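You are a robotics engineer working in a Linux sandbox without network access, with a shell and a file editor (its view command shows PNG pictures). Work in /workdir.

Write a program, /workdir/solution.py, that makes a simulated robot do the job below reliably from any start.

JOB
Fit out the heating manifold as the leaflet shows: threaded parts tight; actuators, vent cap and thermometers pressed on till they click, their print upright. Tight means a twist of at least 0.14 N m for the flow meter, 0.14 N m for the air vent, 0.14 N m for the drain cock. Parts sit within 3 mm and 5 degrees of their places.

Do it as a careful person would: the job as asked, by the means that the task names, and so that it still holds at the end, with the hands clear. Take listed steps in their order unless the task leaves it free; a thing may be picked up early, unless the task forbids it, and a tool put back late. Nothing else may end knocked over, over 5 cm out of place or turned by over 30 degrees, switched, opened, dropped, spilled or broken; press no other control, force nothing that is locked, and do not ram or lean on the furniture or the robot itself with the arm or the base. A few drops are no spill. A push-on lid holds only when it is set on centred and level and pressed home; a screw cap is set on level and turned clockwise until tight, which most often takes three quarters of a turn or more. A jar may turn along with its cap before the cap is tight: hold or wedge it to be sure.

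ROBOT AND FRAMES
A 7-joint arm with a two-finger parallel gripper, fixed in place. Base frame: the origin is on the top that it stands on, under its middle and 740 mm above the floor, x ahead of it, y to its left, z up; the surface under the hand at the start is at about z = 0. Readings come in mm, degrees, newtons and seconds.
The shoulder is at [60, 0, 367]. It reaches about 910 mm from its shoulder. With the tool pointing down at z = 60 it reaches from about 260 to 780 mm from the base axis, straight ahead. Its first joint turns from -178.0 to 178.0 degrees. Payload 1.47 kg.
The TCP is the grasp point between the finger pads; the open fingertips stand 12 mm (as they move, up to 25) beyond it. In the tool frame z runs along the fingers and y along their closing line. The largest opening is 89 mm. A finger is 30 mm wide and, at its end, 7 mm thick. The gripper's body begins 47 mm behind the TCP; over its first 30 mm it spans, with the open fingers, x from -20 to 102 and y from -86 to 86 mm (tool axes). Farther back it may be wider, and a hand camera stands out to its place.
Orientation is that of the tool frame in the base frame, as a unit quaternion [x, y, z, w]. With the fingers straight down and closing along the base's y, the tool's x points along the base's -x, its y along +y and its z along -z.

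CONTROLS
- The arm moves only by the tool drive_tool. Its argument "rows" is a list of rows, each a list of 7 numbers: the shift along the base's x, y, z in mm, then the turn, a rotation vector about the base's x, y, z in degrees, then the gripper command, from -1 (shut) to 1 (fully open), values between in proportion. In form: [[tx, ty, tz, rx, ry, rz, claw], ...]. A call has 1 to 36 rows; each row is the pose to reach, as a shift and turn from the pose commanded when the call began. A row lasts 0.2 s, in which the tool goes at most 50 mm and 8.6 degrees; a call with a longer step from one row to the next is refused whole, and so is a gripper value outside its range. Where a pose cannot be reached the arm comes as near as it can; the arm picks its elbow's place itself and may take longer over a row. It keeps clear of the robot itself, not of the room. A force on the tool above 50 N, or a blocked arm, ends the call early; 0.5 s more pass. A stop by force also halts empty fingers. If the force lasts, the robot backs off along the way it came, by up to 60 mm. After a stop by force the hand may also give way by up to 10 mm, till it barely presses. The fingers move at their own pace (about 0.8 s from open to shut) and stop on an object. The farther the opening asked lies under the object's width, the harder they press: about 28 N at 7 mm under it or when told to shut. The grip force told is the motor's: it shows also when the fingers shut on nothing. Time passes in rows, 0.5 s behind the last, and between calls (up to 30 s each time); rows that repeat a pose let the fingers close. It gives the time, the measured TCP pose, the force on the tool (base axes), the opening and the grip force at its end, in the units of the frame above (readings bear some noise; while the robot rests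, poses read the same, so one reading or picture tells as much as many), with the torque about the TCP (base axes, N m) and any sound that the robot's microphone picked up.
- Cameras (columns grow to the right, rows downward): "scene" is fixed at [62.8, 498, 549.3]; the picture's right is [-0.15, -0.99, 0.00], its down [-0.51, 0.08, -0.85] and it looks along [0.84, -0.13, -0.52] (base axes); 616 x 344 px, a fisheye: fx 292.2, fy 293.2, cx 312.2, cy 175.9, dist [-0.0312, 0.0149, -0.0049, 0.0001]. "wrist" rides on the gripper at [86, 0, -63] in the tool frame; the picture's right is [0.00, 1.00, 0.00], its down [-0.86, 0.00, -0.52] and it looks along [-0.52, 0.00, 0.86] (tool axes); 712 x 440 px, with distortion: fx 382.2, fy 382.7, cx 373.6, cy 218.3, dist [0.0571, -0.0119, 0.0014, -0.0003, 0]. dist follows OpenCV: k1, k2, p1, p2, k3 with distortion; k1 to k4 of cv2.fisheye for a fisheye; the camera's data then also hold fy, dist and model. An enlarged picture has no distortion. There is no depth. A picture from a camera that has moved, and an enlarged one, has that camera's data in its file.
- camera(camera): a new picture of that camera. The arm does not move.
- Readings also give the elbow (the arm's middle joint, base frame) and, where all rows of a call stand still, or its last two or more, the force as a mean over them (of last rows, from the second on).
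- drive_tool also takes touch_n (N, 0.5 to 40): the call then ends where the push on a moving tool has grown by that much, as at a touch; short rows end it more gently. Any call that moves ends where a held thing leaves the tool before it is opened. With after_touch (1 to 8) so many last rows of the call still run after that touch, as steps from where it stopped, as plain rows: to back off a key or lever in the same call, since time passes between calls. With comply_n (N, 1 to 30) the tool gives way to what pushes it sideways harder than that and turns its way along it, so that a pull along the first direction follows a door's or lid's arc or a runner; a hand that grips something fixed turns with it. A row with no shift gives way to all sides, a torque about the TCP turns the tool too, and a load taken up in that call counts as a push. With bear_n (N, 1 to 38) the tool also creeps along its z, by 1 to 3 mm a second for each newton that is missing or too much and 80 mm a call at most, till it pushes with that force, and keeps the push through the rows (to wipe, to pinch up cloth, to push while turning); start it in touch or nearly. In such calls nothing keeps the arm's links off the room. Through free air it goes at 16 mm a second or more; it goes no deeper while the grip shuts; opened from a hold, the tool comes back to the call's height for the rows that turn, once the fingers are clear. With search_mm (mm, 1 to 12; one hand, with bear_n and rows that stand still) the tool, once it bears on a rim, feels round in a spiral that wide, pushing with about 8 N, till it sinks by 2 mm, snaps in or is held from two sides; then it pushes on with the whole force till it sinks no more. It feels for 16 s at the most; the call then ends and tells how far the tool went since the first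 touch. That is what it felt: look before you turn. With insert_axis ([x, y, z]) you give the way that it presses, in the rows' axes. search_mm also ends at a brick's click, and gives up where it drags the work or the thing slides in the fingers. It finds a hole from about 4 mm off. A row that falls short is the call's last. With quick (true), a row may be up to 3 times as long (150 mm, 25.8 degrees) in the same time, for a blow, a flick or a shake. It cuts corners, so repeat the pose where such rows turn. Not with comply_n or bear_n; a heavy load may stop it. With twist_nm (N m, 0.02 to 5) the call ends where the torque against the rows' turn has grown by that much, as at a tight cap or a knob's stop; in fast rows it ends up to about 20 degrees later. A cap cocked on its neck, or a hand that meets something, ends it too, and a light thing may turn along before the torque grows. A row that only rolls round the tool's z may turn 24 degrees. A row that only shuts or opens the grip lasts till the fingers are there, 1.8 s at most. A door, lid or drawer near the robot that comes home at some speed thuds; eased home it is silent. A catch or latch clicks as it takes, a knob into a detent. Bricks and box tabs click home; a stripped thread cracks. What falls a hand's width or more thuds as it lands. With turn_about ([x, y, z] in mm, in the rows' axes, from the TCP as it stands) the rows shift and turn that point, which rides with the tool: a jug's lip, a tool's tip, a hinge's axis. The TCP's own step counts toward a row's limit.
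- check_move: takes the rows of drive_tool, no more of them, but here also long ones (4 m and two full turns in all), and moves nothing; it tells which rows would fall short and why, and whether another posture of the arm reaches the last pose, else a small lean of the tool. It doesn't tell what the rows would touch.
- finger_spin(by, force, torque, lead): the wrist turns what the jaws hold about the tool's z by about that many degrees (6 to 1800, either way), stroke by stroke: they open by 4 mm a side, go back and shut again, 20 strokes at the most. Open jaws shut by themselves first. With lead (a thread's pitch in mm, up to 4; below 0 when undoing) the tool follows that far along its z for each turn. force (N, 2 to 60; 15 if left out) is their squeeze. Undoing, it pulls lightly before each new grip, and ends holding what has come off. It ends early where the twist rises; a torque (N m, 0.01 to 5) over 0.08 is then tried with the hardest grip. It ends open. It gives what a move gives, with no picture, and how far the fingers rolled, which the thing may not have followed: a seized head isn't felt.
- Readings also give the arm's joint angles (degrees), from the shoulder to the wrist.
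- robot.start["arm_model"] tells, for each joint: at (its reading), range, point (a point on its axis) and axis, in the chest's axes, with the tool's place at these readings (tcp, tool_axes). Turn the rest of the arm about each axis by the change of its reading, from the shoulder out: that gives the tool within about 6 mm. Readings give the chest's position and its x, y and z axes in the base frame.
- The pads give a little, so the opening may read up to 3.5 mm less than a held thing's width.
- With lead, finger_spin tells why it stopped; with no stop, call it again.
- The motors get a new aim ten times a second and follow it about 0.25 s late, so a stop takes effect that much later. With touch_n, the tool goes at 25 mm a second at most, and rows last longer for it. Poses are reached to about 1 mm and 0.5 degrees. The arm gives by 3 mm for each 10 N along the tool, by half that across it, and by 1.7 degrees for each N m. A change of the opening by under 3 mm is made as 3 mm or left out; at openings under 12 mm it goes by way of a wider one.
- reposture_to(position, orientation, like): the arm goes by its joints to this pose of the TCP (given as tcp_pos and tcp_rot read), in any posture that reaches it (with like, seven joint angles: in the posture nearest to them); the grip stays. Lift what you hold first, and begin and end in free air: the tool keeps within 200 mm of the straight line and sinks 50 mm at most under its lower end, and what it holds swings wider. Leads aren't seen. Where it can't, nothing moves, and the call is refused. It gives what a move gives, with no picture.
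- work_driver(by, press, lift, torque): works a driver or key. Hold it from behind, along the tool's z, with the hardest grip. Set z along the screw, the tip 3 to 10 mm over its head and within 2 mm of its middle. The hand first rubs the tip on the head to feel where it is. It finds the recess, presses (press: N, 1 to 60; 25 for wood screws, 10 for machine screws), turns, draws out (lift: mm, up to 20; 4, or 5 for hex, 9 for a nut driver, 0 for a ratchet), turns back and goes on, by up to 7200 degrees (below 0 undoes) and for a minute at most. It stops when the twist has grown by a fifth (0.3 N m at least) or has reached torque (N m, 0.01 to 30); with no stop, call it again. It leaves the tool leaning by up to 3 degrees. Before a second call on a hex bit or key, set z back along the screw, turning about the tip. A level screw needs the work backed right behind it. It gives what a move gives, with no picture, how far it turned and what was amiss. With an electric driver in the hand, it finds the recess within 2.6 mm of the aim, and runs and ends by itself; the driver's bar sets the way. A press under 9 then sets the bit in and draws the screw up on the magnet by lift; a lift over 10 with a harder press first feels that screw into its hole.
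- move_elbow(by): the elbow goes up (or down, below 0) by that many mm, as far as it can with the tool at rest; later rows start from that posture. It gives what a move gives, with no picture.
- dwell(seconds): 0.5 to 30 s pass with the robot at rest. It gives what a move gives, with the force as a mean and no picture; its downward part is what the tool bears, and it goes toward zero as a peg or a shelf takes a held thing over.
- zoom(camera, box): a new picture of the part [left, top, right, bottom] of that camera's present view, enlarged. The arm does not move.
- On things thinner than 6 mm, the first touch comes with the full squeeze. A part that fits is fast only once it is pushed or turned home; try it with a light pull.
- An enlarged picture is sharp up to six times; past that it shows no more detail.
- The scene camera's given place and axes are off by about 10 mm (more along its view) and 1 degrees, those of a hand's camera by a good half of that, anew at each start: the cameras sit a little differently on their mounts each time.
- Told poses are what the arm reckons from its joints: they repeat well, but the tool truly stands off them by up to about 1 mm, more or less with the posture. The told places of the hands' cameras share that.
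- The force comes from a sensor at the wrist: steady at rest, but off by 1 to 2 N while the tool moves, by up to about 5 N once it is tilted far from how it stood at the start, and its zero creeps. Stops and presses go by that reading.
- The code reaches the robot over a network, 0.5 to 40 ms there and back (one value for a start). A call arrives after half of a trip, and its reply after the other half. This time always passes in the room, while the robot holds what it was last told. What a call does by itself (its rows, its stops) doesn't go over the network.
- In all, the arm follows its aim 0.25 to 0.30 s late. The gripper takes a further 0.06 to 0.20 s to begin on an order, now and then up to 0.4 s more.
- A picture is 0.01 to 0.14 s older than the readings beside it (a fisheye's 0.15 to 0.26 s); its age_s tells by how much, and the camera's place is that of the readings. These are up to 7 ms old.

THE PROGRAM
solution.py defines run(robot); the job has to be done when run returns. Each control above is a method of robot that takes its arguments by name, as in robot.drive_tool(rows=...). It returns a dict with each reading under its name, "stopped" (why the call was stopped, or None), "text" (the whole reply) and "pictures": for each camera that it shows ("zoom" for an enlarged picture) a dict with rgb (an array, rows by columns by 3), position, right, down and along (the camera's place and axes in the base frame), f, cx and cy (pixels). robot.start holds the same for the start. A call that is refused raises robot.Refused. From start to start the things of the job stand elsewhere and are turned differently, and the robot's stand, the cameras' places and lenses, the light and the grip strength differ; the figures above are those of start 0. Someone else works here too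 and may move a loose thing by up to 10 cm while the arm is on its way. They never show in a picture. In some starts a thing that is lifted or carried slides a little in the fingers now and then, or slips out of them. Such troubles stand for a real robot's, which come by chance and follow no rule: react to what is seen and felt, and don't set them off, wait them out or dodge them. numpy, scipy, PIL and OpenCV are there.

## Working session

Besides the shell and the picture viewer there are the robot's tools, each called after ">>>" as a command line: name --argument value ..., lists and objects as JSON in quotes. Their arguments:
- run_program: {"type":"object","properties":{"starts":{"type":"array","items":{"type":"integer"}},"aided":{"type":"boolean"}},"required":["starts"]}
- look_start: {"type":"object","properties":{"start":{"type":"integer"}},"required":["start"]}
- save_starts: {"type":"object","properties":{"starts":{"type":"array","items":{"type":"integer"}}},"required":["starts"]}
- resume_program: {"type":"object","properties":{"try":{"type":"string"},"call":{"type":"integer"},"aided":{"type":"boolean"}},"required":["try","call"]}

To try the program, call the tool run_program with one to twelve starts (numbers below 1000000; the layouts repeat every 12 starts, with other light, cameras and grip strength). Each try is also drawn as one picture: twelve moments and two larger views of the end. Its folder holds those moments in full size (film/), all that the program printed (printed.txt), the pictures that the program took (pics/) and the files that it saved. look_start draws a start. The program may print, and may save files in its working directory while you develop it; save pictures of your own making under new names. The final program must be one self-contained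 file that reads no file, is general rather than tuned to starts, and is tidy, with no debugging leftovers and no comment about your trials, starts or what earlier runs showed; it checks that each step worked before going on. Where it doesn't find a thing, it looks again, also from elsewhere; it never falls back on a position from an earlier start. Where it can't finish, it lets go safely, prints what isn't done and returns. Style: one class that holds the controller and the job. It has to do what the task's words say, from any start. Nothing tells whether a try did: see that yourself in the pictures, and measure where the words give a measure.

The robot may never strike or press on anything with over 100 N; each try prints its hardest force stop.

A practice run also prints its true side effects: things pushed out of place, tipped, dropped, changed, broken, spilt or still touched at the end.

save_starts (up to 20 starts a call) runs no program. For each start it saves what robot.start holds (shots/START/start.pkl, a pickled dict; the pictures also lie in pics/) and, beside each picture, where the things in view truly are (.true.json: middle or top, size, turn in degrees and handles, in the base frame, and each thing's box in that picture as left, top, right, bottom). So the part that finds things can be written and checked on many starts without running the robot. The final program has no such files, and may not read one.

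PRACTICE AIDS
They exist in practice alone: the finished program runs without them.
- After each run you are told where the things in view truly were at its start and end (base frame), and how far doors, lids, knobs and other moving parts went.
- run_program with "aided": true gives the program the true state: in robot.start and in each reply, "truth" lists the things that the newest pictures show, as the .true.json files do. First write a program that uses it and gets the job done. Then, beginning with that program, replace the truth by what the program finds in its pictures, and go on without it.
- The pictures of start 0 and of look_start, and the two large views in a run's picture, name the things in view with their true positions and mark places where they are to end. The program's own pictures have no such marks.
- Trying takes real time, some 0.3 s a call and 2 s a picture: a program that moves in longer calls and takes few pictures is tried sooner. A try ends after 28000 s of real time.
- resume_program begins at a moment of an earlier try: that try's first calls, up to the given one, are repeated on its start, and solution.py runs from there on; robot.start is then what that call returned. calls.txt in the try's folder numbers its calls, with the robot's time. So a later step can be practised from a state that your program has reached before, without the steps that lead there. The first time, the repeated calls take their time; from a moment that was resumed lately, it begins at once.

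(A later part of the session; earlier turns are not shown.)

```bash
cd /workdir && ls && wc -l dev/*.py
```

```text
ck29.pkl
dev
lg
m
mk.sh
mont.py
pics
rs
runs
shots
solution.py
start0
tr
v
  1993 dev/_all.py
   220 dev/a_geo.py
   155 dev/b_grip.py
   584 dev/b_vis.py
    49 dev/base.py
   384 dev/c_job.py
    28 dev/cal1.py
    30 dev/cal2.py
    17 dev/cal3.py
   553 dev/d_job.py
    12 dev/data.py
    22 dev/e1.py
    13 dev/e2.py
    93 dev/e3.py
    81 dev/e3h.py
     7 dev/e4.py
     4 dev/e5.py
    26 dev/e7.py
    47 dev/e8.py
    15 dev/holds.py
    45 dev/kin.py
    16 dev/mos.py
    14 dev/off.py
    54 dev/plan.py
    31 dev/prof.py
     4 dev/sh.py
    14 dev/t.py
    10 dev/t2.py
    13 dev/tile.py
    31 dev/vt.py
    97 dev/z_dev.py
  4662 total
EXP 021/022: insert is a progressive press fit: in grip 9N->foot 70, 16N->66, fingertip ~26N -> home foot 57 (no sound). thermometer: first bump at foot 71 (~18N), 62 at 22N, 'heard: snap' at ~28N -> foot 58 top 87. bear_n overshoots (52N stop) at break-through; pushing down gives radial-outward lateral force (~0.4*F) -> null it. Actuator on unseated insert tips over. After bear the commanded pose stays ~0.4mm/N lower.
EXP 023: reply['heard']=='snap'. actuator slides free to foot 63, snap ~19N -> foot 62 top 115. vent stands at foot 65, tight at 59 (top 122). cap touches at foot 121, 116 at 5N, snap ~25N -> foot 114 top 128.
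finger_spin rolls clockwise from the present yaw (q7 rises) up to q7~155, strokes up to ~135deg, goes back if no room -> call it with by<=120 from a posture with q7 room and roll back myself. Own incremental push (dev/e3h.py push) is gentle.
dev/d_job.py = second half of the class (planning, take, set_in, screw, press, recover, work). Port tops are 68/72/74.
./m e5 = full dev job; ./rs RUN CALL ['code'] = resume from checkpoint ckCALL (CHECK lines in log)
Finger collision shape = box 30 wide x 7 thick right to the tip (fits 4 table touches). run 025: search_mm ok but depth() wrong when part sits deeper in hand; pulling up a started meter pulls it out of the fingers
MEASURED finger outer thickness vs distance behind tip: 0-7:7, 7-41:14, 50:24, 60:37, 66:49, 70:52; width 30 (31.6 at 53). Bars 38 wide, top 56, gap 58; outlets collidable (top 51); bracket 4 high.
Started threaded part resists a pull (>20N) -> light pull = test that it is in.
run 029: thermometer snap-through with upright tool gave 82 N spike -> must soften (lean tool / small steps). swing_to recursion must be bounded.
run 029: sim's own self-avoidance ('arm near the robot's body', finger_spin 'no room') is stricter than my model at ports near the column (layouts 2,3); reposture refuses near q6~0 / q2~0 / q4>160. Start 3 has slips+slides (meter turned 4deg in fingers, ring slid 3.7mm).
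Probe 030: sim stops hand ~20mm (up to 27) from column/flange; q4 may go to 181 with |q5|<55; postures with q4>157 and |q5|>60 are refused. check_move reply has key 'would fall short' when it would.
```

```bash
cd /workdir && cat dev/a_geo.py
```

```text
"""Fits out the heating manifold with one arm and its wrist camera.

Lengths are in mm and angles in degrees.  A part's pose is the middle of its foot and the direction
of its axis.  The manifold's frame has x from the blue bar to the red one and y along the bars,
towards the ball valves.
"""
from functools import lru_cache
from types import SimpleNamespace as Record

import cv2
import numpy as np
from scipy.optimize import least_squares
from scipy.spatial.transform import Rotation

X, Y, Z = np.eye(3)


# ---------------------------------------------------------------- rotations

def unit(v):
    v = np.asarray(v, float)
    return v / np.maximum(np.linalg.norm(v, axis=-1, keepdims=True), 1e-12)


def turn(vector):
    """Rotation matrix of a rotation vector in degrees."""
    return Rotation.from_rotvec(vector, degrees=True).as_matrix()


def turn_between(a, b):
    """Rotation vector in degrees that takes orientation a to orientation b."""
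    return Rotation.from_matrix(b @ a.T).as_rotvec(degrees=True)


def angle(a, b):
    return np.degrees(np.arccos(np.clip(unit(a) @ unit(b), -1, 1)))


def heading(degrees):
    return np.array([np.cos(np.radians(degrees)), np.sin(np.radians(degrees)), 0])


def bearing(v):
    return np.degrees(np.arctan2(v[1], v[0]))


def frame_along(z):
    """Some right-handed frame whose third axis is z."""
    x = unit(np.cross(Y if abs(z[1]) < 0.9 else X, z))
    return np.c_[x, np.cross(z, x), z]


def tool_down(yaw, pitch=0):
    """Fingers down with the camera on the side of bearing yaw; a positive pitch lifts the camera."""
    return turn(Z * yaw) @ np.diag([1.0, -1, -1]) @ turn(Y * pitch)


def about_y(a):
    c, s, o, z = np.cos(a), np.sin(a), np.ones_like(a), np.zeros_like(a)
    return np.stack([c, z, s, z, o, z, -s, z, c], -1).reshape(*np.shape(a), 3, 3)


def about_z(a):
    c, s, o, z = np.cos(a), np.sin(a), np.ones_like(a), np.zeros_like(a)
    return np.stack([c, -s, z, s, c, z, z, z, o], -1).reshape(*np.shape(a), 3, 3)


# ---------------------------------------------------------------- the arm

SHOULDER = np.array([60.0, 0, 367])
UPPER_ARM = np.array([52.5, 0, 293])
FOREARM = np.array([-77.5, 0, 342.5])
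WRIST_TO_TCP = np.array([-76, 0, 246.8])
FLANGE = np.diag([-1.0, -1, 1])
JOINT_LOW = np.array([-170, -108, -170, 32, -171, -85, -170])
JOINT_HIGH = np.array([170, 108, 170, 178, 171, 118, 170])
FULL_OPENING = 88.9

UPPER_SPHERES = np.array([[0, 0, 90, 62], [0, 0, 150, 56], [15, 0, 210, 56], [52, 35, 293, 54], [52, -35, 293, 54]])
FOREARM_SPHERES = np.array([[-55, 0, 45, 60], [-77, 0, 110, 48], [-77, 0, 170, 46], [-77, 0, 225, 48], [-77, 0, 280, 54]])
WRIST_SPHERES = np.array([[0, 28, 0, 44], [0, -28, 0, 44], [-38, 0, 0, 44], [-76, 0, 5, 43], [-76, 0, 45, 42], [-76, 0, 80, 41]])


def link_frames(q):
    """Orientation and origin of upper arm, forearm, wrist and tool; q may be a stack of postures."""
    q = np.radians(q).T
    upper = about_z(q[0]) @ about_y(q[1]) @ about_z(q[2])
    fore = upper @ about_y(q[3])
    wrist = fore @ about_z(q[4]) @ about_y(q[5])
    elbow_at = SHOULDER + upper @ UPPER_ARM
    wrist_at = elbow_at + fore @ FOREARM
    return [(upper, SHOULDER + 0 * elbow_at), (fore, elbow_at), (wrist, wrist_at),
            (wrist @ about_z(q[6]) @ FLANGE, wrist_at + wrist @ WRIST_TO_TCP)]


def postures(pos, rot, step=2.5):
    """All postures that reach a tool pose, in closed form, for a sweep of the last joint."""
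    q7 = np.radians(np.arange(JOINT_LOW[6], JOINT_HIGH[6], step))
    wrist = rot @ FLANGE @ about_z(-q7)
    reach = pos - wrist @ WRIST_TO_TCP - SHOULDER
    a, b = np.linalg.norm(UPPER_ARM), np.linalg.norm(FOREARM)
    found = []
    with np.errstate(invalid='ignore'):
        bend = np.arccos(((reach ** 2).sum(1) - a * a - b * b) / (2 * a * b))
        q4 = bend + np.arctan2(UPPER_ARM[0], UPPER_ARM[2]) - np.arctan2(FOREARM[0], FOREARM[2])
        in_fore = about_y(-q4) @ UPPER_ARM + FOREARM
        in_wrist = np.einsum('nij,ni->nj', wrist, reach)
        spread = np.arccos(in_fore[:, 2] / np.hypot(in_wrist[:, 0], in_wrist[:, 2]))
        for side in (1, -1):
            q6 = (np.arctan2(-in_wrist[:, 0], in_wrist[:, 2]) + side * spread + np.pi) % (2 * np.pi) - np.pi
            rolled = wrist @ about_y(-q6)
            local = np.einsum('nij,ni->nj', rolled, reach) / in_fore[:, :1]
            q5 = np.arctan2(-local[:, 1], local[:, 0])
            upper = rolled @ about_z(-q5) @ about_y(-q4)
            for s in (1, -1):
                found.append(np.c_[np.arctan2(s * upper[:, 1, 2], s * upper[:, 0, 2]), s * np.arccos(upper[:, 2, 2]),
                                   np.arctan2(s * upper[:, 2, 1], -s * upper[:, 2, 0]), q4, q5, q6, q7])
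        q = np.degrees(np.vstack(found))
        return q[((q > JOINT_LOW) & (q < JOINT_HIGH)).all(1)]


def follow(q, pos, rot):
    """The posture that the arm drifts into when it drives from q to a nearby tool pose, or None."""
    q = np.array(q, float)
    for _ in range(40):
        (upper, _), (fore, elbow), (wrist, wrist_at), (tool, tcp) = link_frames(q)
        error = np.r_[(pos - tcp) / 300, np.radians(turn_between(tool, rot))]
        if np.abs(error).max() < 1e-3:
            return q if ((q > JOINT_LOW - 3) & (q < JOINT_HIGH + 3)).all() else None
        axes = np.array([Z, heading(q[0] + 90), upper[:, 2], upper[:, 1], fore[:, 2], wrist[:, 1], tool[:, 2]])
        points = np.array([SHOULDER, SHOULDER, SHOULDER, elbow, wrist_at, wrist_at, tcp])
        jacobian = np.r_[np.cross(axes, tcp - points).T / 300, axes.T]
        change = np.degrees(jacobian.T @ np.linalg.solve(jacobian @ jacobian.T + 1e-4 * np.eye(6), error))
        q += change * min(1, 8 / np.abs(change).max())
    return None


def awkwardness(q):
    """How far postures are from an elbow-up one with room in every joint."""
    elbow = link_frames(q)[1][1]
    limits = np.maximum(0, 22 - np.minimum(q - JOINT_LOW, JOINT_HIGH - q)).sum(-1)
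    return (0.25 * (660 - elbow[..., 2]) + 0.35 * np.abs(q[..., 2]) + 0.2 * np.abs(q[..., 4])
            + 0.1 * np.abs(q[..., 6]) + 1.5 * limits + 1.5 * np.maximum(0, 20 - np.abs(q[..., 5])))


def fingertip(opening):
    """How far the fingertips stand beyond the TCP."""
    return np.sqrt(55 ** 2 - (opening / 2 - 9) ** 2) - 29.9


@lru_cache(maxsize=None)
def hand_spheres(opening):
    """Fingers, linkage, body and camera as spheres (x, y, z, radius) in the tool frame."""
    finger = [(x, 3.5, 3.5, 3.5) for x in (-11.5, -5.75, 0, 5.75, 11.5)]
    finger += [(x, out, 0.4, 0.5) for x in (-14.6, 14.6) for out in (0.4, 6.6)]
    finger += [(x, out, back, 0.5) for x in (-14.6, 14.6) for out in (0.4, 13.6) for back in (7.4, 18, 29, 40)]
    finger += [(x, 13.6, 7.4, 0.5) for x in (-7, 0, 7)]
    finger += [(x, 7, back, 7) for back in (14, 21, 28, 35, 42) for x in (-8, 0, 8)]
    finger += [(x, out, back, 14) for out, back in ((8, 54), (22, 66), (38, 77), (34, 93)) for x in (-3, 3)]
    spheres = [(x, side * (opening / 2 + out), fingertip(opening) - back, r)
               for x, out, back, r in finger for side in (1, -1)]
    spheres += [(0, y, -66, 20) for y in (-32, -16, 0, 16, 32)] + [(0, y, -92, 30) for y in (-24, 0, 24)]
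    spheres += [(0, 14, -125, 40), (0, -14, -125, 40), (-42, 0, -92, 26), (-42, 0, -115, 26)]
    spheres += [(90, 0, -78, 28), (68, 0, -102, 14), (48, 0, -118, 14)]
    return np.array(spheres)


# ---------------------------------------------------------------- solids and clearance

def box(middle, half, rot=np.eye(3)):
    return np.r_[middle, np.ravel(rot), half, 0]


def cylinder(foot, axis, low, high, radius):
    return np.r_[foot + axis * (low + high) / 2, frame_along(axis).ravel(), radius, radius, (high - low) / 2, 1]


# The column is taken as wide as the berth that the arm's controller gives it.
ROBOT_STAND = [box([4, 42, 86], [142, 177, 19]), cylinder(np.zeros(3), Z, 0, 70, 115),
               cylinder(SHOULDER * [1, 1, 0], Z, 100, 138, 84), cylinder(SHOULDER * [1, 1, 0], Z, 100, 310, 68),
               cylinder(np.array([-100.0, 172, 0]), Z, 100, 760, 42), box([-88, 178, 820], [65, 65, 65])]


def clearance(solids, points, radii, cap=40):
    """Least gap, up to cap, between the solids and each set of spheres in points[set, sphere]."""
    solids = np.asarray(solids)
    flat = points.reshape(-1, 3)
    reach = np.broadcast_to(radii, points.shape[:-1]).ravel()
    gaps = np.full(len(flat), float(cap))
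    low, high = flat.min(0) - radii.max() - cap, flat.max(0) + radii.max() + cap
    extent = np.einsum('nij,nj->ni', np.abs(solids[:, 3:12].reshape(-1, 3, 3)), solids[:, 12:15])
    for solid in solids[((solids[:, :3] + extent > low) & (solids[:, :3] - extent < high)).all(1)]:
        local = np.abs((flat - solid[:3]) @ solid[3:12].reshape(3, 3))
        if solid[15]:
            local[:, 0], local[:, 1] = np.hypot(local[:, 0], local[:, 1]), -1e3
        a, b, c = (local - solid[12:15]).T
        outside = np.sqrt(np.maximum(a, 0) ** 2 + np.maximum(b, 0) ** 2 + np.maximum(c, 0) ** 2)
        np.minimum(gaps, outside + np.minimum(np.maximum(np.maximum(a, b), c), 0) - reach, out=gaps)
    return gaps.reshape(points.shape[:-1]).min(-1)


def carry_spheres(spheres, rot, pos):
    """Middles of spheres that ride with a stack of frames."""
    return spheres[:, :3] @ np.swapaxes(rot, -1, -2) + pos[..., None, :]


def arm_clearance(solids, q, hand):
    """Least gap of the links to the solids, and of wrist and hand to the arm itself, for each posture."""
    frames, hand = link_frames(q), hand[hand[:, 3] > 10]
    upper, fore, wrist, tool = (carry_spheres(s, *f) for s, f in
                                zip((UPPER_SPHERES, FOREARM_SPHERES, WRIST_SPHERES, hand), frames))
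    radii = np.r_[UPPER_SPHERES[1:, 3], FOREARM_SPHERES[:, 3], WRIST_SPHERES[:, 3]]
    gap = clearance(solids, np.concatenate([upper[:, 1:], fore, wrist], 1), radii)
    joint = SHOULDER + about_z(np.radians(q[:, 0]))[:, None, :, 1] * np.array([[-25.0], [25]])
    near = np.concatenate([joint, upper[:, :3], fore[:, :3]], 1)
    near_radii = np.r_[50, 50, UPPER_SPHERES[:3, 3] - 8, FOREARM_SPHERES[:3, 3] - 4]
    far, far_radii = np.concatenate([wrist, tool], 1), np.r_[WRIST_SPHERES[:, 3], hand[:, 3]]
    apart = np.linalg.norm(near[:, :, None] - far[:, None], axis=-1) - near_radii[:, None] - far_radii
    folded = 4 * (159 - q[:, 3]) + 2.5 * np.maximum(0, 70 - np.abs(q[:, 4]))
    return np.minimum(np.minimum(gap, folded), apart.min((1, 2)))
```

```bash
cd /workdir && sed -n 1,330p dev/b_vis.py
```

```text
# ---------------------------------------------------------------- the parts

TABLE, BRASS, WHITE, DARK, STEEL, RED, BLUE, GREEN, WOOD = range(9)


def thermometer_outline(colour):
    return [(0, 0, STEEL), (0, 3, STEEL), (16, 3, colour), (16, 18.7, colour), (16.8, 19.5, colour),
            (27.7, 19.5, colour), (29, 18.3, colour), (29, 16.9, WHITE), (29, 0, WHITE)]


# outline: (height, radius, material from there on), from the foot outwards and up; nut: heights of the hexagon;
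# marks: (material, height, radius) of the patch to look for; rests: the tilts in which it can come to rest.
KINDS = {
    'flow meter': Record(
        outline=[(0, 0, BRASS), (0, 6.5, BRASS), (1, 7.5, BRASS), (9, 7.5, BRASS), (9, 12, BRASS), (17, 12, BRASS),
                 (17, 10.5, DARK), (28, 10.5, DARK), (29, 9.5, DARK), (29, 7.5, WHITE), (60, 7.5, WHITE),
                 (61, 6.5, WHITE), (61, 0, WHITE)],
        nut=(9, 17), mark=(WHITE, 45, 9), rests=(96, 0)),
    'drain cock': Record(
        outline=[(0, 0, BRASS), (0, 6.5, BRASS), (1, 7.5, BRASS), (9, 7.5, STEEL), (9, 12.5, STEEL), (18, 12.5, STEEL),
                 (43, 12.5, GREEN), (43, 14.3, GREEN), (54, 14.3, GREEN), (55, 13, GREEN), (55, 0, GREEN)],
        nut=(9, 18), mark=(GREEN, 49, 9), rests=(87, 180, 0)),
    'air vent': Record(
        outline=[(0, 0, BRASS), (0, 6.5, BRASS), (1, 7.5, BRASS), (9, 7.5, BRASS), (9, 11, BRASS), (16, 11, BRASS),
                 (21, 16.5, BRASS), (50, 16.5, BRASS), (50, 17.3, BRASS), (55, 17.3, BRASS), (55, 4, BRASS),
                 (63, 4, BRASS), (63, 0, BRASS)],
        nut=(9, 16), mark=(BRASS, 34, 17), rests=(88, 0)),
    'actuator': Record(
        outline=[(8, 0, DARK), (8, 15.5, DARK), (0, 15.5, DARK), (0, 19.5, DARK), (9, 19.5, WHITE), (9, 20, WHITE),
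                 (27, 20, WHITE), (48.5, 20, WHITE), (51, 17, WHITE), (51, 11, BLUE), (53, 10.5, BLUE), (53, 0, BLUE)],
        nut=None, mark=(WHITE, 30, 20), rests=(90, 0, 180)),
    'valve insert': Record(
        outline=[(0, 0, BRASS), (0, 5.6, BRASS), (1.4, 7, BRASS), (15, 7, BRASS), (15, 11, BRASS), (24.1, 11, BRASS),
                 (25, 10.1, BRASS), (25, 1.6, STEEL), (29, 1.6, STEEL), (29, 0, STEEL)],
        nut=None, mark=(BRASS, 20, 11), rests=(0, 74, 90)),
    'lock ring': Record(
        outline=[(0, 10.6, RED), (0, 15.1, RED), (13.5, 15.1, RED), (14, 14.4, RED), (14, 11.9, RED), (12.8, 10.6, RED),
                 (0, 10.6, RED)],
        nut=None, mark=(RED, 8, 16), rests=(0, 90)),
    'vent cap': Record(
        outline=[(8, 0, DARK), (8, 4.3, DARK), (0, 4.3, DARK), (0, 7.5, DARK), (12.2, 7.5, DARK), (14, 6, DARK),
                 (14, 0, DARK)],
        nut=None, mark=(DARK, 9, 7), rests=(0, 90, 180)),
    'red thermometer': Record(outline=thermometer_outline(RED), nut=None, mark=(RED, 24, 30), rests=(0, 42, 90, 180)),
    'blue thermometer': Record(outline=thermometer_outline(BLUE), nut=None, mark=(BLUE, 24, 30), rests=(0, 42, 90, 180)),
}


def length(kind):
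    return max(point[0] for point in KINDS[kind].outline)


def resting(kind, tilt, spots):
    """Feet and axes of a part that rests on the table, for rows of (x, y of its middle, bearing of its axis)."""
    lean, way = np.radians(tilt), np.radians(spots[:, 2])
    axes = np.c_[np.sin(lean) * np.cos(way), np.sin(lean) * np.sin(way), np.full(len(way), np.cos(lean))]
    feet = spots - axes * length(kind) / 2
    feet[:, 2] = max(r * np.sin(lean) - h * np.cos(lean) for h, r, _ in KINDS[kind].outline)
    return feet, axes


def circle(radius, height, degrees):
    """Points of a level circle and its directions there."""
    c, s = np.cos(np.radians(degrees)), np.sin(np.radians(degrees))
    return np.c_[radius * c, radius * s, height + 0 * c], np.c_[-s, c, 0 * c]


@lru_cache(maxsize=None)
def appearance(kind, slope):
    """Coloured spots and edges that a part shows to a camera that is slope degrees off its axis, towards its x."""
    outline, nut, cell = np.array(KINDS[kind].outline, float), KINDS[kind].nut, 0.8
    skin, paint, edges = [], [], []
    for (h0, r0, material), (h1, r1, _) in zip(outline, outline[1:]):
        for share in np.linspace(0, 1, 2 + int(np.hypot(h1 - h0, r1 - r0) / 0.5)):
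            radius = r0 + share * (r1 - r0)
            skin.append(circle(radius, h0 + share * (h1 - h0), np.linspace(0, 360, 2 + int(radius * 13)))[0])
            paint += [material] * len(skin[-1])
        if r0 > 2 and not (nut and nut[0] <= h0 <= nut[1] and r0 > 10.7):
            edges.append(circle(r0, h0, np.arange(0, 360, 170 / r0)))
            if r0 == r1 and abs(h1 - h0) > 4 and 10 < slope < 170:
                heights = np.arange(min(h0, h1) + 1, max(h0, h1), 1.5)
                edges += [(np.c_[0 * heights, side * r0 + 0 * heights, heights], np.tile(Z, (len(heights), 1)))
                          for side in (1, -1)]
    skin, paint, seen = np.vstack(skin), np.array(paint, int), turn(Y * slope)
    middle = Z * length(kind) / 2

    def cells(points):
        return tuple(np.rint((points - middle) @ seen[:, :2] / cell + 56).astype(int).T)

    order = np.argsort(skin @ seen[:, 2])
    front = np.full((113, 113), -1)
    front[cells(skin[order])] = order
    covered = (front >= 0).astype(np.uint8)
    depth = cv2.erode(np.where(covered, skin[front] @ seen[:, 2], -99), np.ones((3, 3)))
    points, ways = (np.vstack(part) for part in zip(*edges))
    shown = (points @ seen[:, 2] > depth[cells(points)] - 1) & (np.abs(ways @ seen[:, 2]) < 0.9)
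    stride = 2 if covered.sum() < 1000 else 3 if covered.sum() < 2000 else 4
    spots = front[::stride, ::stride][front[::stride, ::stride] >= 0]
    gap = cv2.distanceTransform(1 - covered, cv2.DIST_L2, 3)[::stride, ::stride] * cell
    halo = middle + (np.argwhere((gap > 2) & (gap < 5)) * stride - 56) * cell @ seen[:, :2].T
    return Record(spots=np.vstack([skin[spots], halo]), paint=np.r_[paint[spots], [TABLE] * len(halo)],
                  area=(stride * cell) ** 2, edges=points[shown], ways=ways[shown])


# ---------------------------------------------------------------- pictures

def project(view, points):
    local = (points - view.place) @ view.axes
    return local[..., :2] / np.maximum(local[..., 2:], 1) * view.focal + view.centre


def unproject(view, pixels, height):
    """Where the pixels' rays meet a level plane."""
    rays = np.c_[(np.atleast_2d(pixels) - view.centre) / view.focal, np.ones(len(np.atleast_2d(pixels)))] @ view.axes.T
    return view.place + rays * ((height - view.place[2]) / np.minimum(rays[:, 2:], -0.05))


def sample(image, pixels):
    """Values of an image at pixels[row, column]; zero outside."""
    return cv2.remap(image, pixels.astype(np.float32), None, cv2.INTER_LINEAR)


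def soft(x, width):
    return 0.5 + 0.5 * np.tanh(x / width)


def materials(rgb, table_colour):
    """For each material, how well every pixel fits it (-1 to 1), with colours taken relative to the table's."""
    logs = np.log(cv2.GaussianBlur(rgb.astype(np.float32), (0, 0), 0.6) / np.float32(table_colour) + 0.08)
    tones = np.dstack([logs[..., 1], logs[..., 0] - logs[..., 1], logs[..., 1] - logs[..., 2]])
    bare = ((np.hypot(tones[..., 1], tones[..., 2]) < 0.17) & (np.abs(tones[..., 0]) < 0.55)).astype(np.float32)[..., None]
    nearby = cv2.blur(tones * bare, (61, 61)) / (cv2.blur(bare, (61, 61))[..., None] + 0.05)
    light, warm, yellow = np.moveaxis(tones, 2, 0)
    shade, local_warm, local_yellow = np.moveaxis(tones - nearby, 2, 0)
    red = soft(warm - 0.22 - 0.6 * np.maximum(yellow, 0), 0.1)
    green = soft(-warm - 0.45, 0.1) * soft(yellow + 0.2, 0.1)
    blue = soft(-yellow - 0.48, 0.07)
    grey = soft(-local_warm - local_yellow - 0.19, 0.07) * soft(-yellow - 0.06, 0.06) * (1 - green) * (1 - blue)
    glare = soft(light - 0.65, 0.12) * (0.55 + 0.45 * soft(yellow + 0.2, 0.08)) * soft(warm + 0.4, 0.05)
    brass = np.maximum(soft(yellow - 0.2, 0.08) * (1 - red) * (1 - green), glare)
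    table = soft(0.15 - np.hypot(local_warm, local_yellow), 0.05) * soft(0.5 - shade, 0.12)
    white = grey * soft(light - 0.1, 0.2)
    dark = np.maximum(grey * soft(0.3 - shade, 0.2), 0.7 * soft(-0.7 - shade, 0.2) * (1 - red) * (1 - brass))
    wood = soft(light - 0.3, 0.12) * soft(yellow + 0.08, 0.08)
    return 2 * np.stack([table, brass, white, dark, np.maximum(grey, 0.48 * table), red, blue, green, wood]) - 1


def brownish(rgb):
    """The pixels that may be the table's top."""
    pixels = rgb[::4, ::4].reshape(-1, 3) + 1.0
    ratios = pixels[:, :2] / pixels[:, 1:]
    return pixels[((ratios > 1.16) & (ratios < 1.7)).all(1) & (pixels[:, 1] > 45)]


def edge_field(rgb, blur=1.0):
    """Every pixel's edge, with its direction's angle doubled and its strength between 0 and 1."""
    logs = cv2.GaussianBlur(np.log(rgb.astype(np.float32) + 25), (0, 0), blur)
    dx, dy = cv2.Sobel(logs, -1, 1, 0), cv2.Sobel(logs, -1, 0, 1)
    field = np.dstack([(dy * dy - dx * dx).sum(2), -2 * (dx * dy).sum(2)])
    return field / (np.linalg.norm(field, axis=2, keepdims=True) + 0.5)


def colour_fit(view, fits, points, paint):
    """How well the pixel of each point in points[guess, point] fits its paint."""
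    column, row = np.moveaxis(np.rint(project(view, points)).astype(int), -1, 0)
    return fits[paint, np.clip(row, 0, fits.shape[1] - 1), np.clip(column, 0, fits.shape[2] - 1)]


def edge_fit(view, points, ways):
    """How well the picture's edges follow the directions ways at points[guess, point]."""
    pixels = project(view, points)
    dx, dy = np.moveaxis(unit(project(view, points + ways) - pixels), -1, 0)
    field = sample(view.edges, pixels)
    return field[..., 0] * (dx * dx - dy * dy) + field[..., 1] * 2 * dx * dy


def facing(view, kind, feet, axes):
    """A part's appearance in a view, and for each guess at its pose the frame that it rides in."""
    sight = view.place - feet - axes * length(kind) / 2
    across = unit(np.cross(axes, sight) + 1e-6)
    frames = np.stack([np.cross(across, axes), across, axes], 1)
    return appearance(kind, 6 * round(angle(axes[0], sight[0]) / 6)), frames


def part_colour_score(view, fits, kind, feet, axes):
    """For each guess, the area in square mm that agrees with the part less the area that does not."""
    looks, frames = facing(view, kind, feet, axes)
    agree = colour_fit(view, fits, looks.spots @ frames + feet[:, None], looks.paint)
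    return np.where(looks.paint == TABLE, 0.25 * (agree - np.abs(agree)), agree).sum(1) * looks.area


def part_edge_score(view, kind, feet, axes):
    looks, frames = facing(view, kind, feet, axes)
    return edge_fit(view, looks.edges @ frames + feet[:, None], looks.ways @ frames).mean(1)


def climb(score, start, spread, rounds=5, tries=60):
    """Random search for the best score near start; score takes a stack of guesses."""
    random = np.random.default_rng(0)
    best, spread = np.array(start, float), np.array(spread, float)
    for _ in range(rounds):
        guesses = best + spread * np.vstack([0 * best, random.normal(size=(tries, len(best)))])
        scores = score(guesses)
        best, spread = guesses[scores.argmax()], spread * 0.55
    return best, scores.max()


def corners(solid):
    """Points whose hull is the solid."""
    if solid[15]:
        rim = circle(1, 0, np.arange(0, 360, 20))[0]
    else:
        rim = np.array([[1, 1, 0], [1, -1, 0], [-1, -1, 0], [-1, 1, 0]])
    return solid[:3] + np.vstack([rim + Z, rim - Z]) * solid[12:15] @ solid[3:12].reshape(3, 3).T


def cover(view, hulls):
    """Mask of the pixels that the hulls of the point sets cover."""
    mask = np.zeros(view.rgb.shape[:2], np.uint8)
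    for points in hulls:
        depth = (points - view.place) @ view.axes[:, 2] - 10
        ahead = depth > 0
        if not ahead.any():
            continue
        share = (depth[ahead, None] / (depth[ahead, None] - depth[~ahead]))[..., None]
        cut = points[ahead, None] + share * (points[~ahead] - points[ahead, None])
        pixels = project(view, np.vstack([points[ahead], cut.reshape(-1, 3)]))
        cv2.fillConvexPoly(mask, cv2.convexHull(np.rint(pixels).astype(np.int32)), 1)
    return mask > 0


def hand_hulls(opening):
    """Point sets in the tool frame whose hulls take in the fingers and their links."""
    hulls = []
    for side in (1, -1):
        for stations in (((-1, 12.5, -1, 8), (12, 16, -1, 8), (21, 16, -1, 10)),
                         ((21, 16, -1, 18), (46, 16, -1, 20)),
                         ((44, 18, -1, 30), (70, 20, -30, 48), (100, 20, -30, 48))):
            hulls.append(np.array([(x, side * (opening / 2 + y), fingertip(opening) - back)
                                   for back, half, inner, outer in stations for x in (half, -half) for y in (inner, outer)]))
    return hulls


def camera_axes(picture):
    return Rotation.from_matrix(np.c_[picture['right'], picture['down'], picture['along']]).as_matrix()


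def make_view(picture, tool_pos, tool_rot, opening):
    """A picture without its distortion, with the pose of the hand that took it."""
    rgb = picture['rgb']
    focal, centre = np.array([picture['f'], picture.get('fy', picture['f'])]), np.array([picture['cx'], picture['cy']])
    valid = np.ones(rgb.shape[:2], np.uint8)
    if 'dist' in picture:
        lens = np.array([[focal[0], 0, centre[0]], [0, focal[1], centre[1]], [0, 0, 1]])
        maps = cv2.initUndistortRectifyMap(lens, np.array(picture['dist']), None, lens, rgb.shape[1::-1], cv2.CV_32FC1)
        rgb = cv2.remap(rgb, *maps, cv2.INTER_CUBIC, borderMode=cv2.BORDER_REPLICATE)
        valid = cv2.remap(valid, *maps, cv2.INTER_NEAREST)
    valid[[0, -1]] = valid[:, [0, -1]] = 0
    return Record(rgb=rgb, told_focal=focal, centre=centre, valid=valid > 0, tool_pos=tool_pos, tool_rot=tool_rot,
                  opening=opening)


def aim(view, mount):
    """Sets a view's camera from the mount: place, rotation vector and per cent of focal length."""
    view.place = view.tool_pos + view.tool_rot @ mount[:3]
    view.axes = view.tool_rot @ turn(mount[3:6])
    view.focal = view.told_focal * (1 + mount[6] / 100)
    return view


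def develop(view, table_colour):
    """Works out a view's materials and edges, blank where the hand is in the way."""
    clear = view.valid & ~cover(view, [hull @ view.tool_rot.T + view.tool_pos for hull in hand_hulls(view.opening)])
    view.clear = clear
    view.fits = (materials(view.rgb, table_colour) * clear).astype(np.float16)
    view.edges = edge_field(view.rgb) * clear[..., None]
    return view


def peaks(image, blur, least):
    """Pixels (column, row) where the blurred image has a local maximum, the highest first."""
    smooth = cv2.GaussianBlur(image.astype(np.float32), (0, 0), blur)
    rows, columns = np.nonzero((smooth > least) & (smooth >= cv2.dilate(smooth, np.ones((int(2 * blur) | 3,) * 2))))
    kept = []
    for pixel in np.c_[columns, rows][np.argsort(-smooth[rows, columns])[:400]]:
        if all(np.hypot(*(pixel - other)) > 2 * blur for other in kept):
            kept.append(pixel)
    return np.array(kept, float).reshape(-1, 2)


# ---------------------------------------------------------------- the manifold and its surroundings

THREADED, VALVE, WELL = (68, (8.5, 9.2, 12.5, 13)), (72, (7, 8.2, 13.8, 15)), (74, (3.3, 4.4, 7.5))
PORTS = [(np.array([x, y, form[0]], float), form[1])
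         for x, middle in ((48, THREADED), (-48, VALVE))
         for y, form in ((-120, THREADED), (-60, middle), (0, middle), (60, middle), (120, WELL))]


def carried(places, points, shifted=True):
    """Points of a thing on the table in the base frame, for rows of its (x, y, yaw)."""
    places = np.atleast_2d(places)
    return points @ np.swapaxes(about_z(np.radians(places[:, 2])), 1, 2) + shifted * places[:, None] * [1, 1, 0]


def patch(xs, ys, z, material):
    return [(x, y, z, material) for x in xs for y in ys]


def manifold_spots():
    spots = patch((45, 48, 51), range(152, 188, 3), 67, RED) + patch((-45, -48, -51), range(152, 188, 3), 67, BLUE)
    spots += patch((-58, -48, -38, 38, 48, 58), [y + d for y in (-90, -30, 30, 90) for d in (-6, 6)], 57, STEEL)
    for place, radii in PORTS:
        spots += [(*point, BRASS) for point in place + circle(radii[-1] - 2, 0, np.arange(0, 360, 40))[0]]
    return np.array(spots)


def paint_score(views, spots, places):
    """Mean agreement of coloured spots (x, y, z, material) with the views that see them, for rows of (x, y, yaw)."""
    agree = np.stack([colour_fit(view, view.fits, carried(places, spots[:, :3]), spots[:, 3].astype(int))
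                      for view in views]).astype(float)
    return (agree.sum(0) / np.maximum(np.abs(agree).sum(0), 0.8)).mean(1)


def line_score(views, lines, places):
    """Mean agreement of straight edges, given by their ends, with the views, for rows of (x, y, yaw)."""
    points = np.vstack([np.linspace(a, b, 30) for a, b in lines])
    ways = np.repeat([unit(np.subtract(b, a)) for a, b in lines], 30, 0)
    return sum(edge_fit(view, carried(places, points), carried(places, ways, False)).mean(1) for view in views)
```

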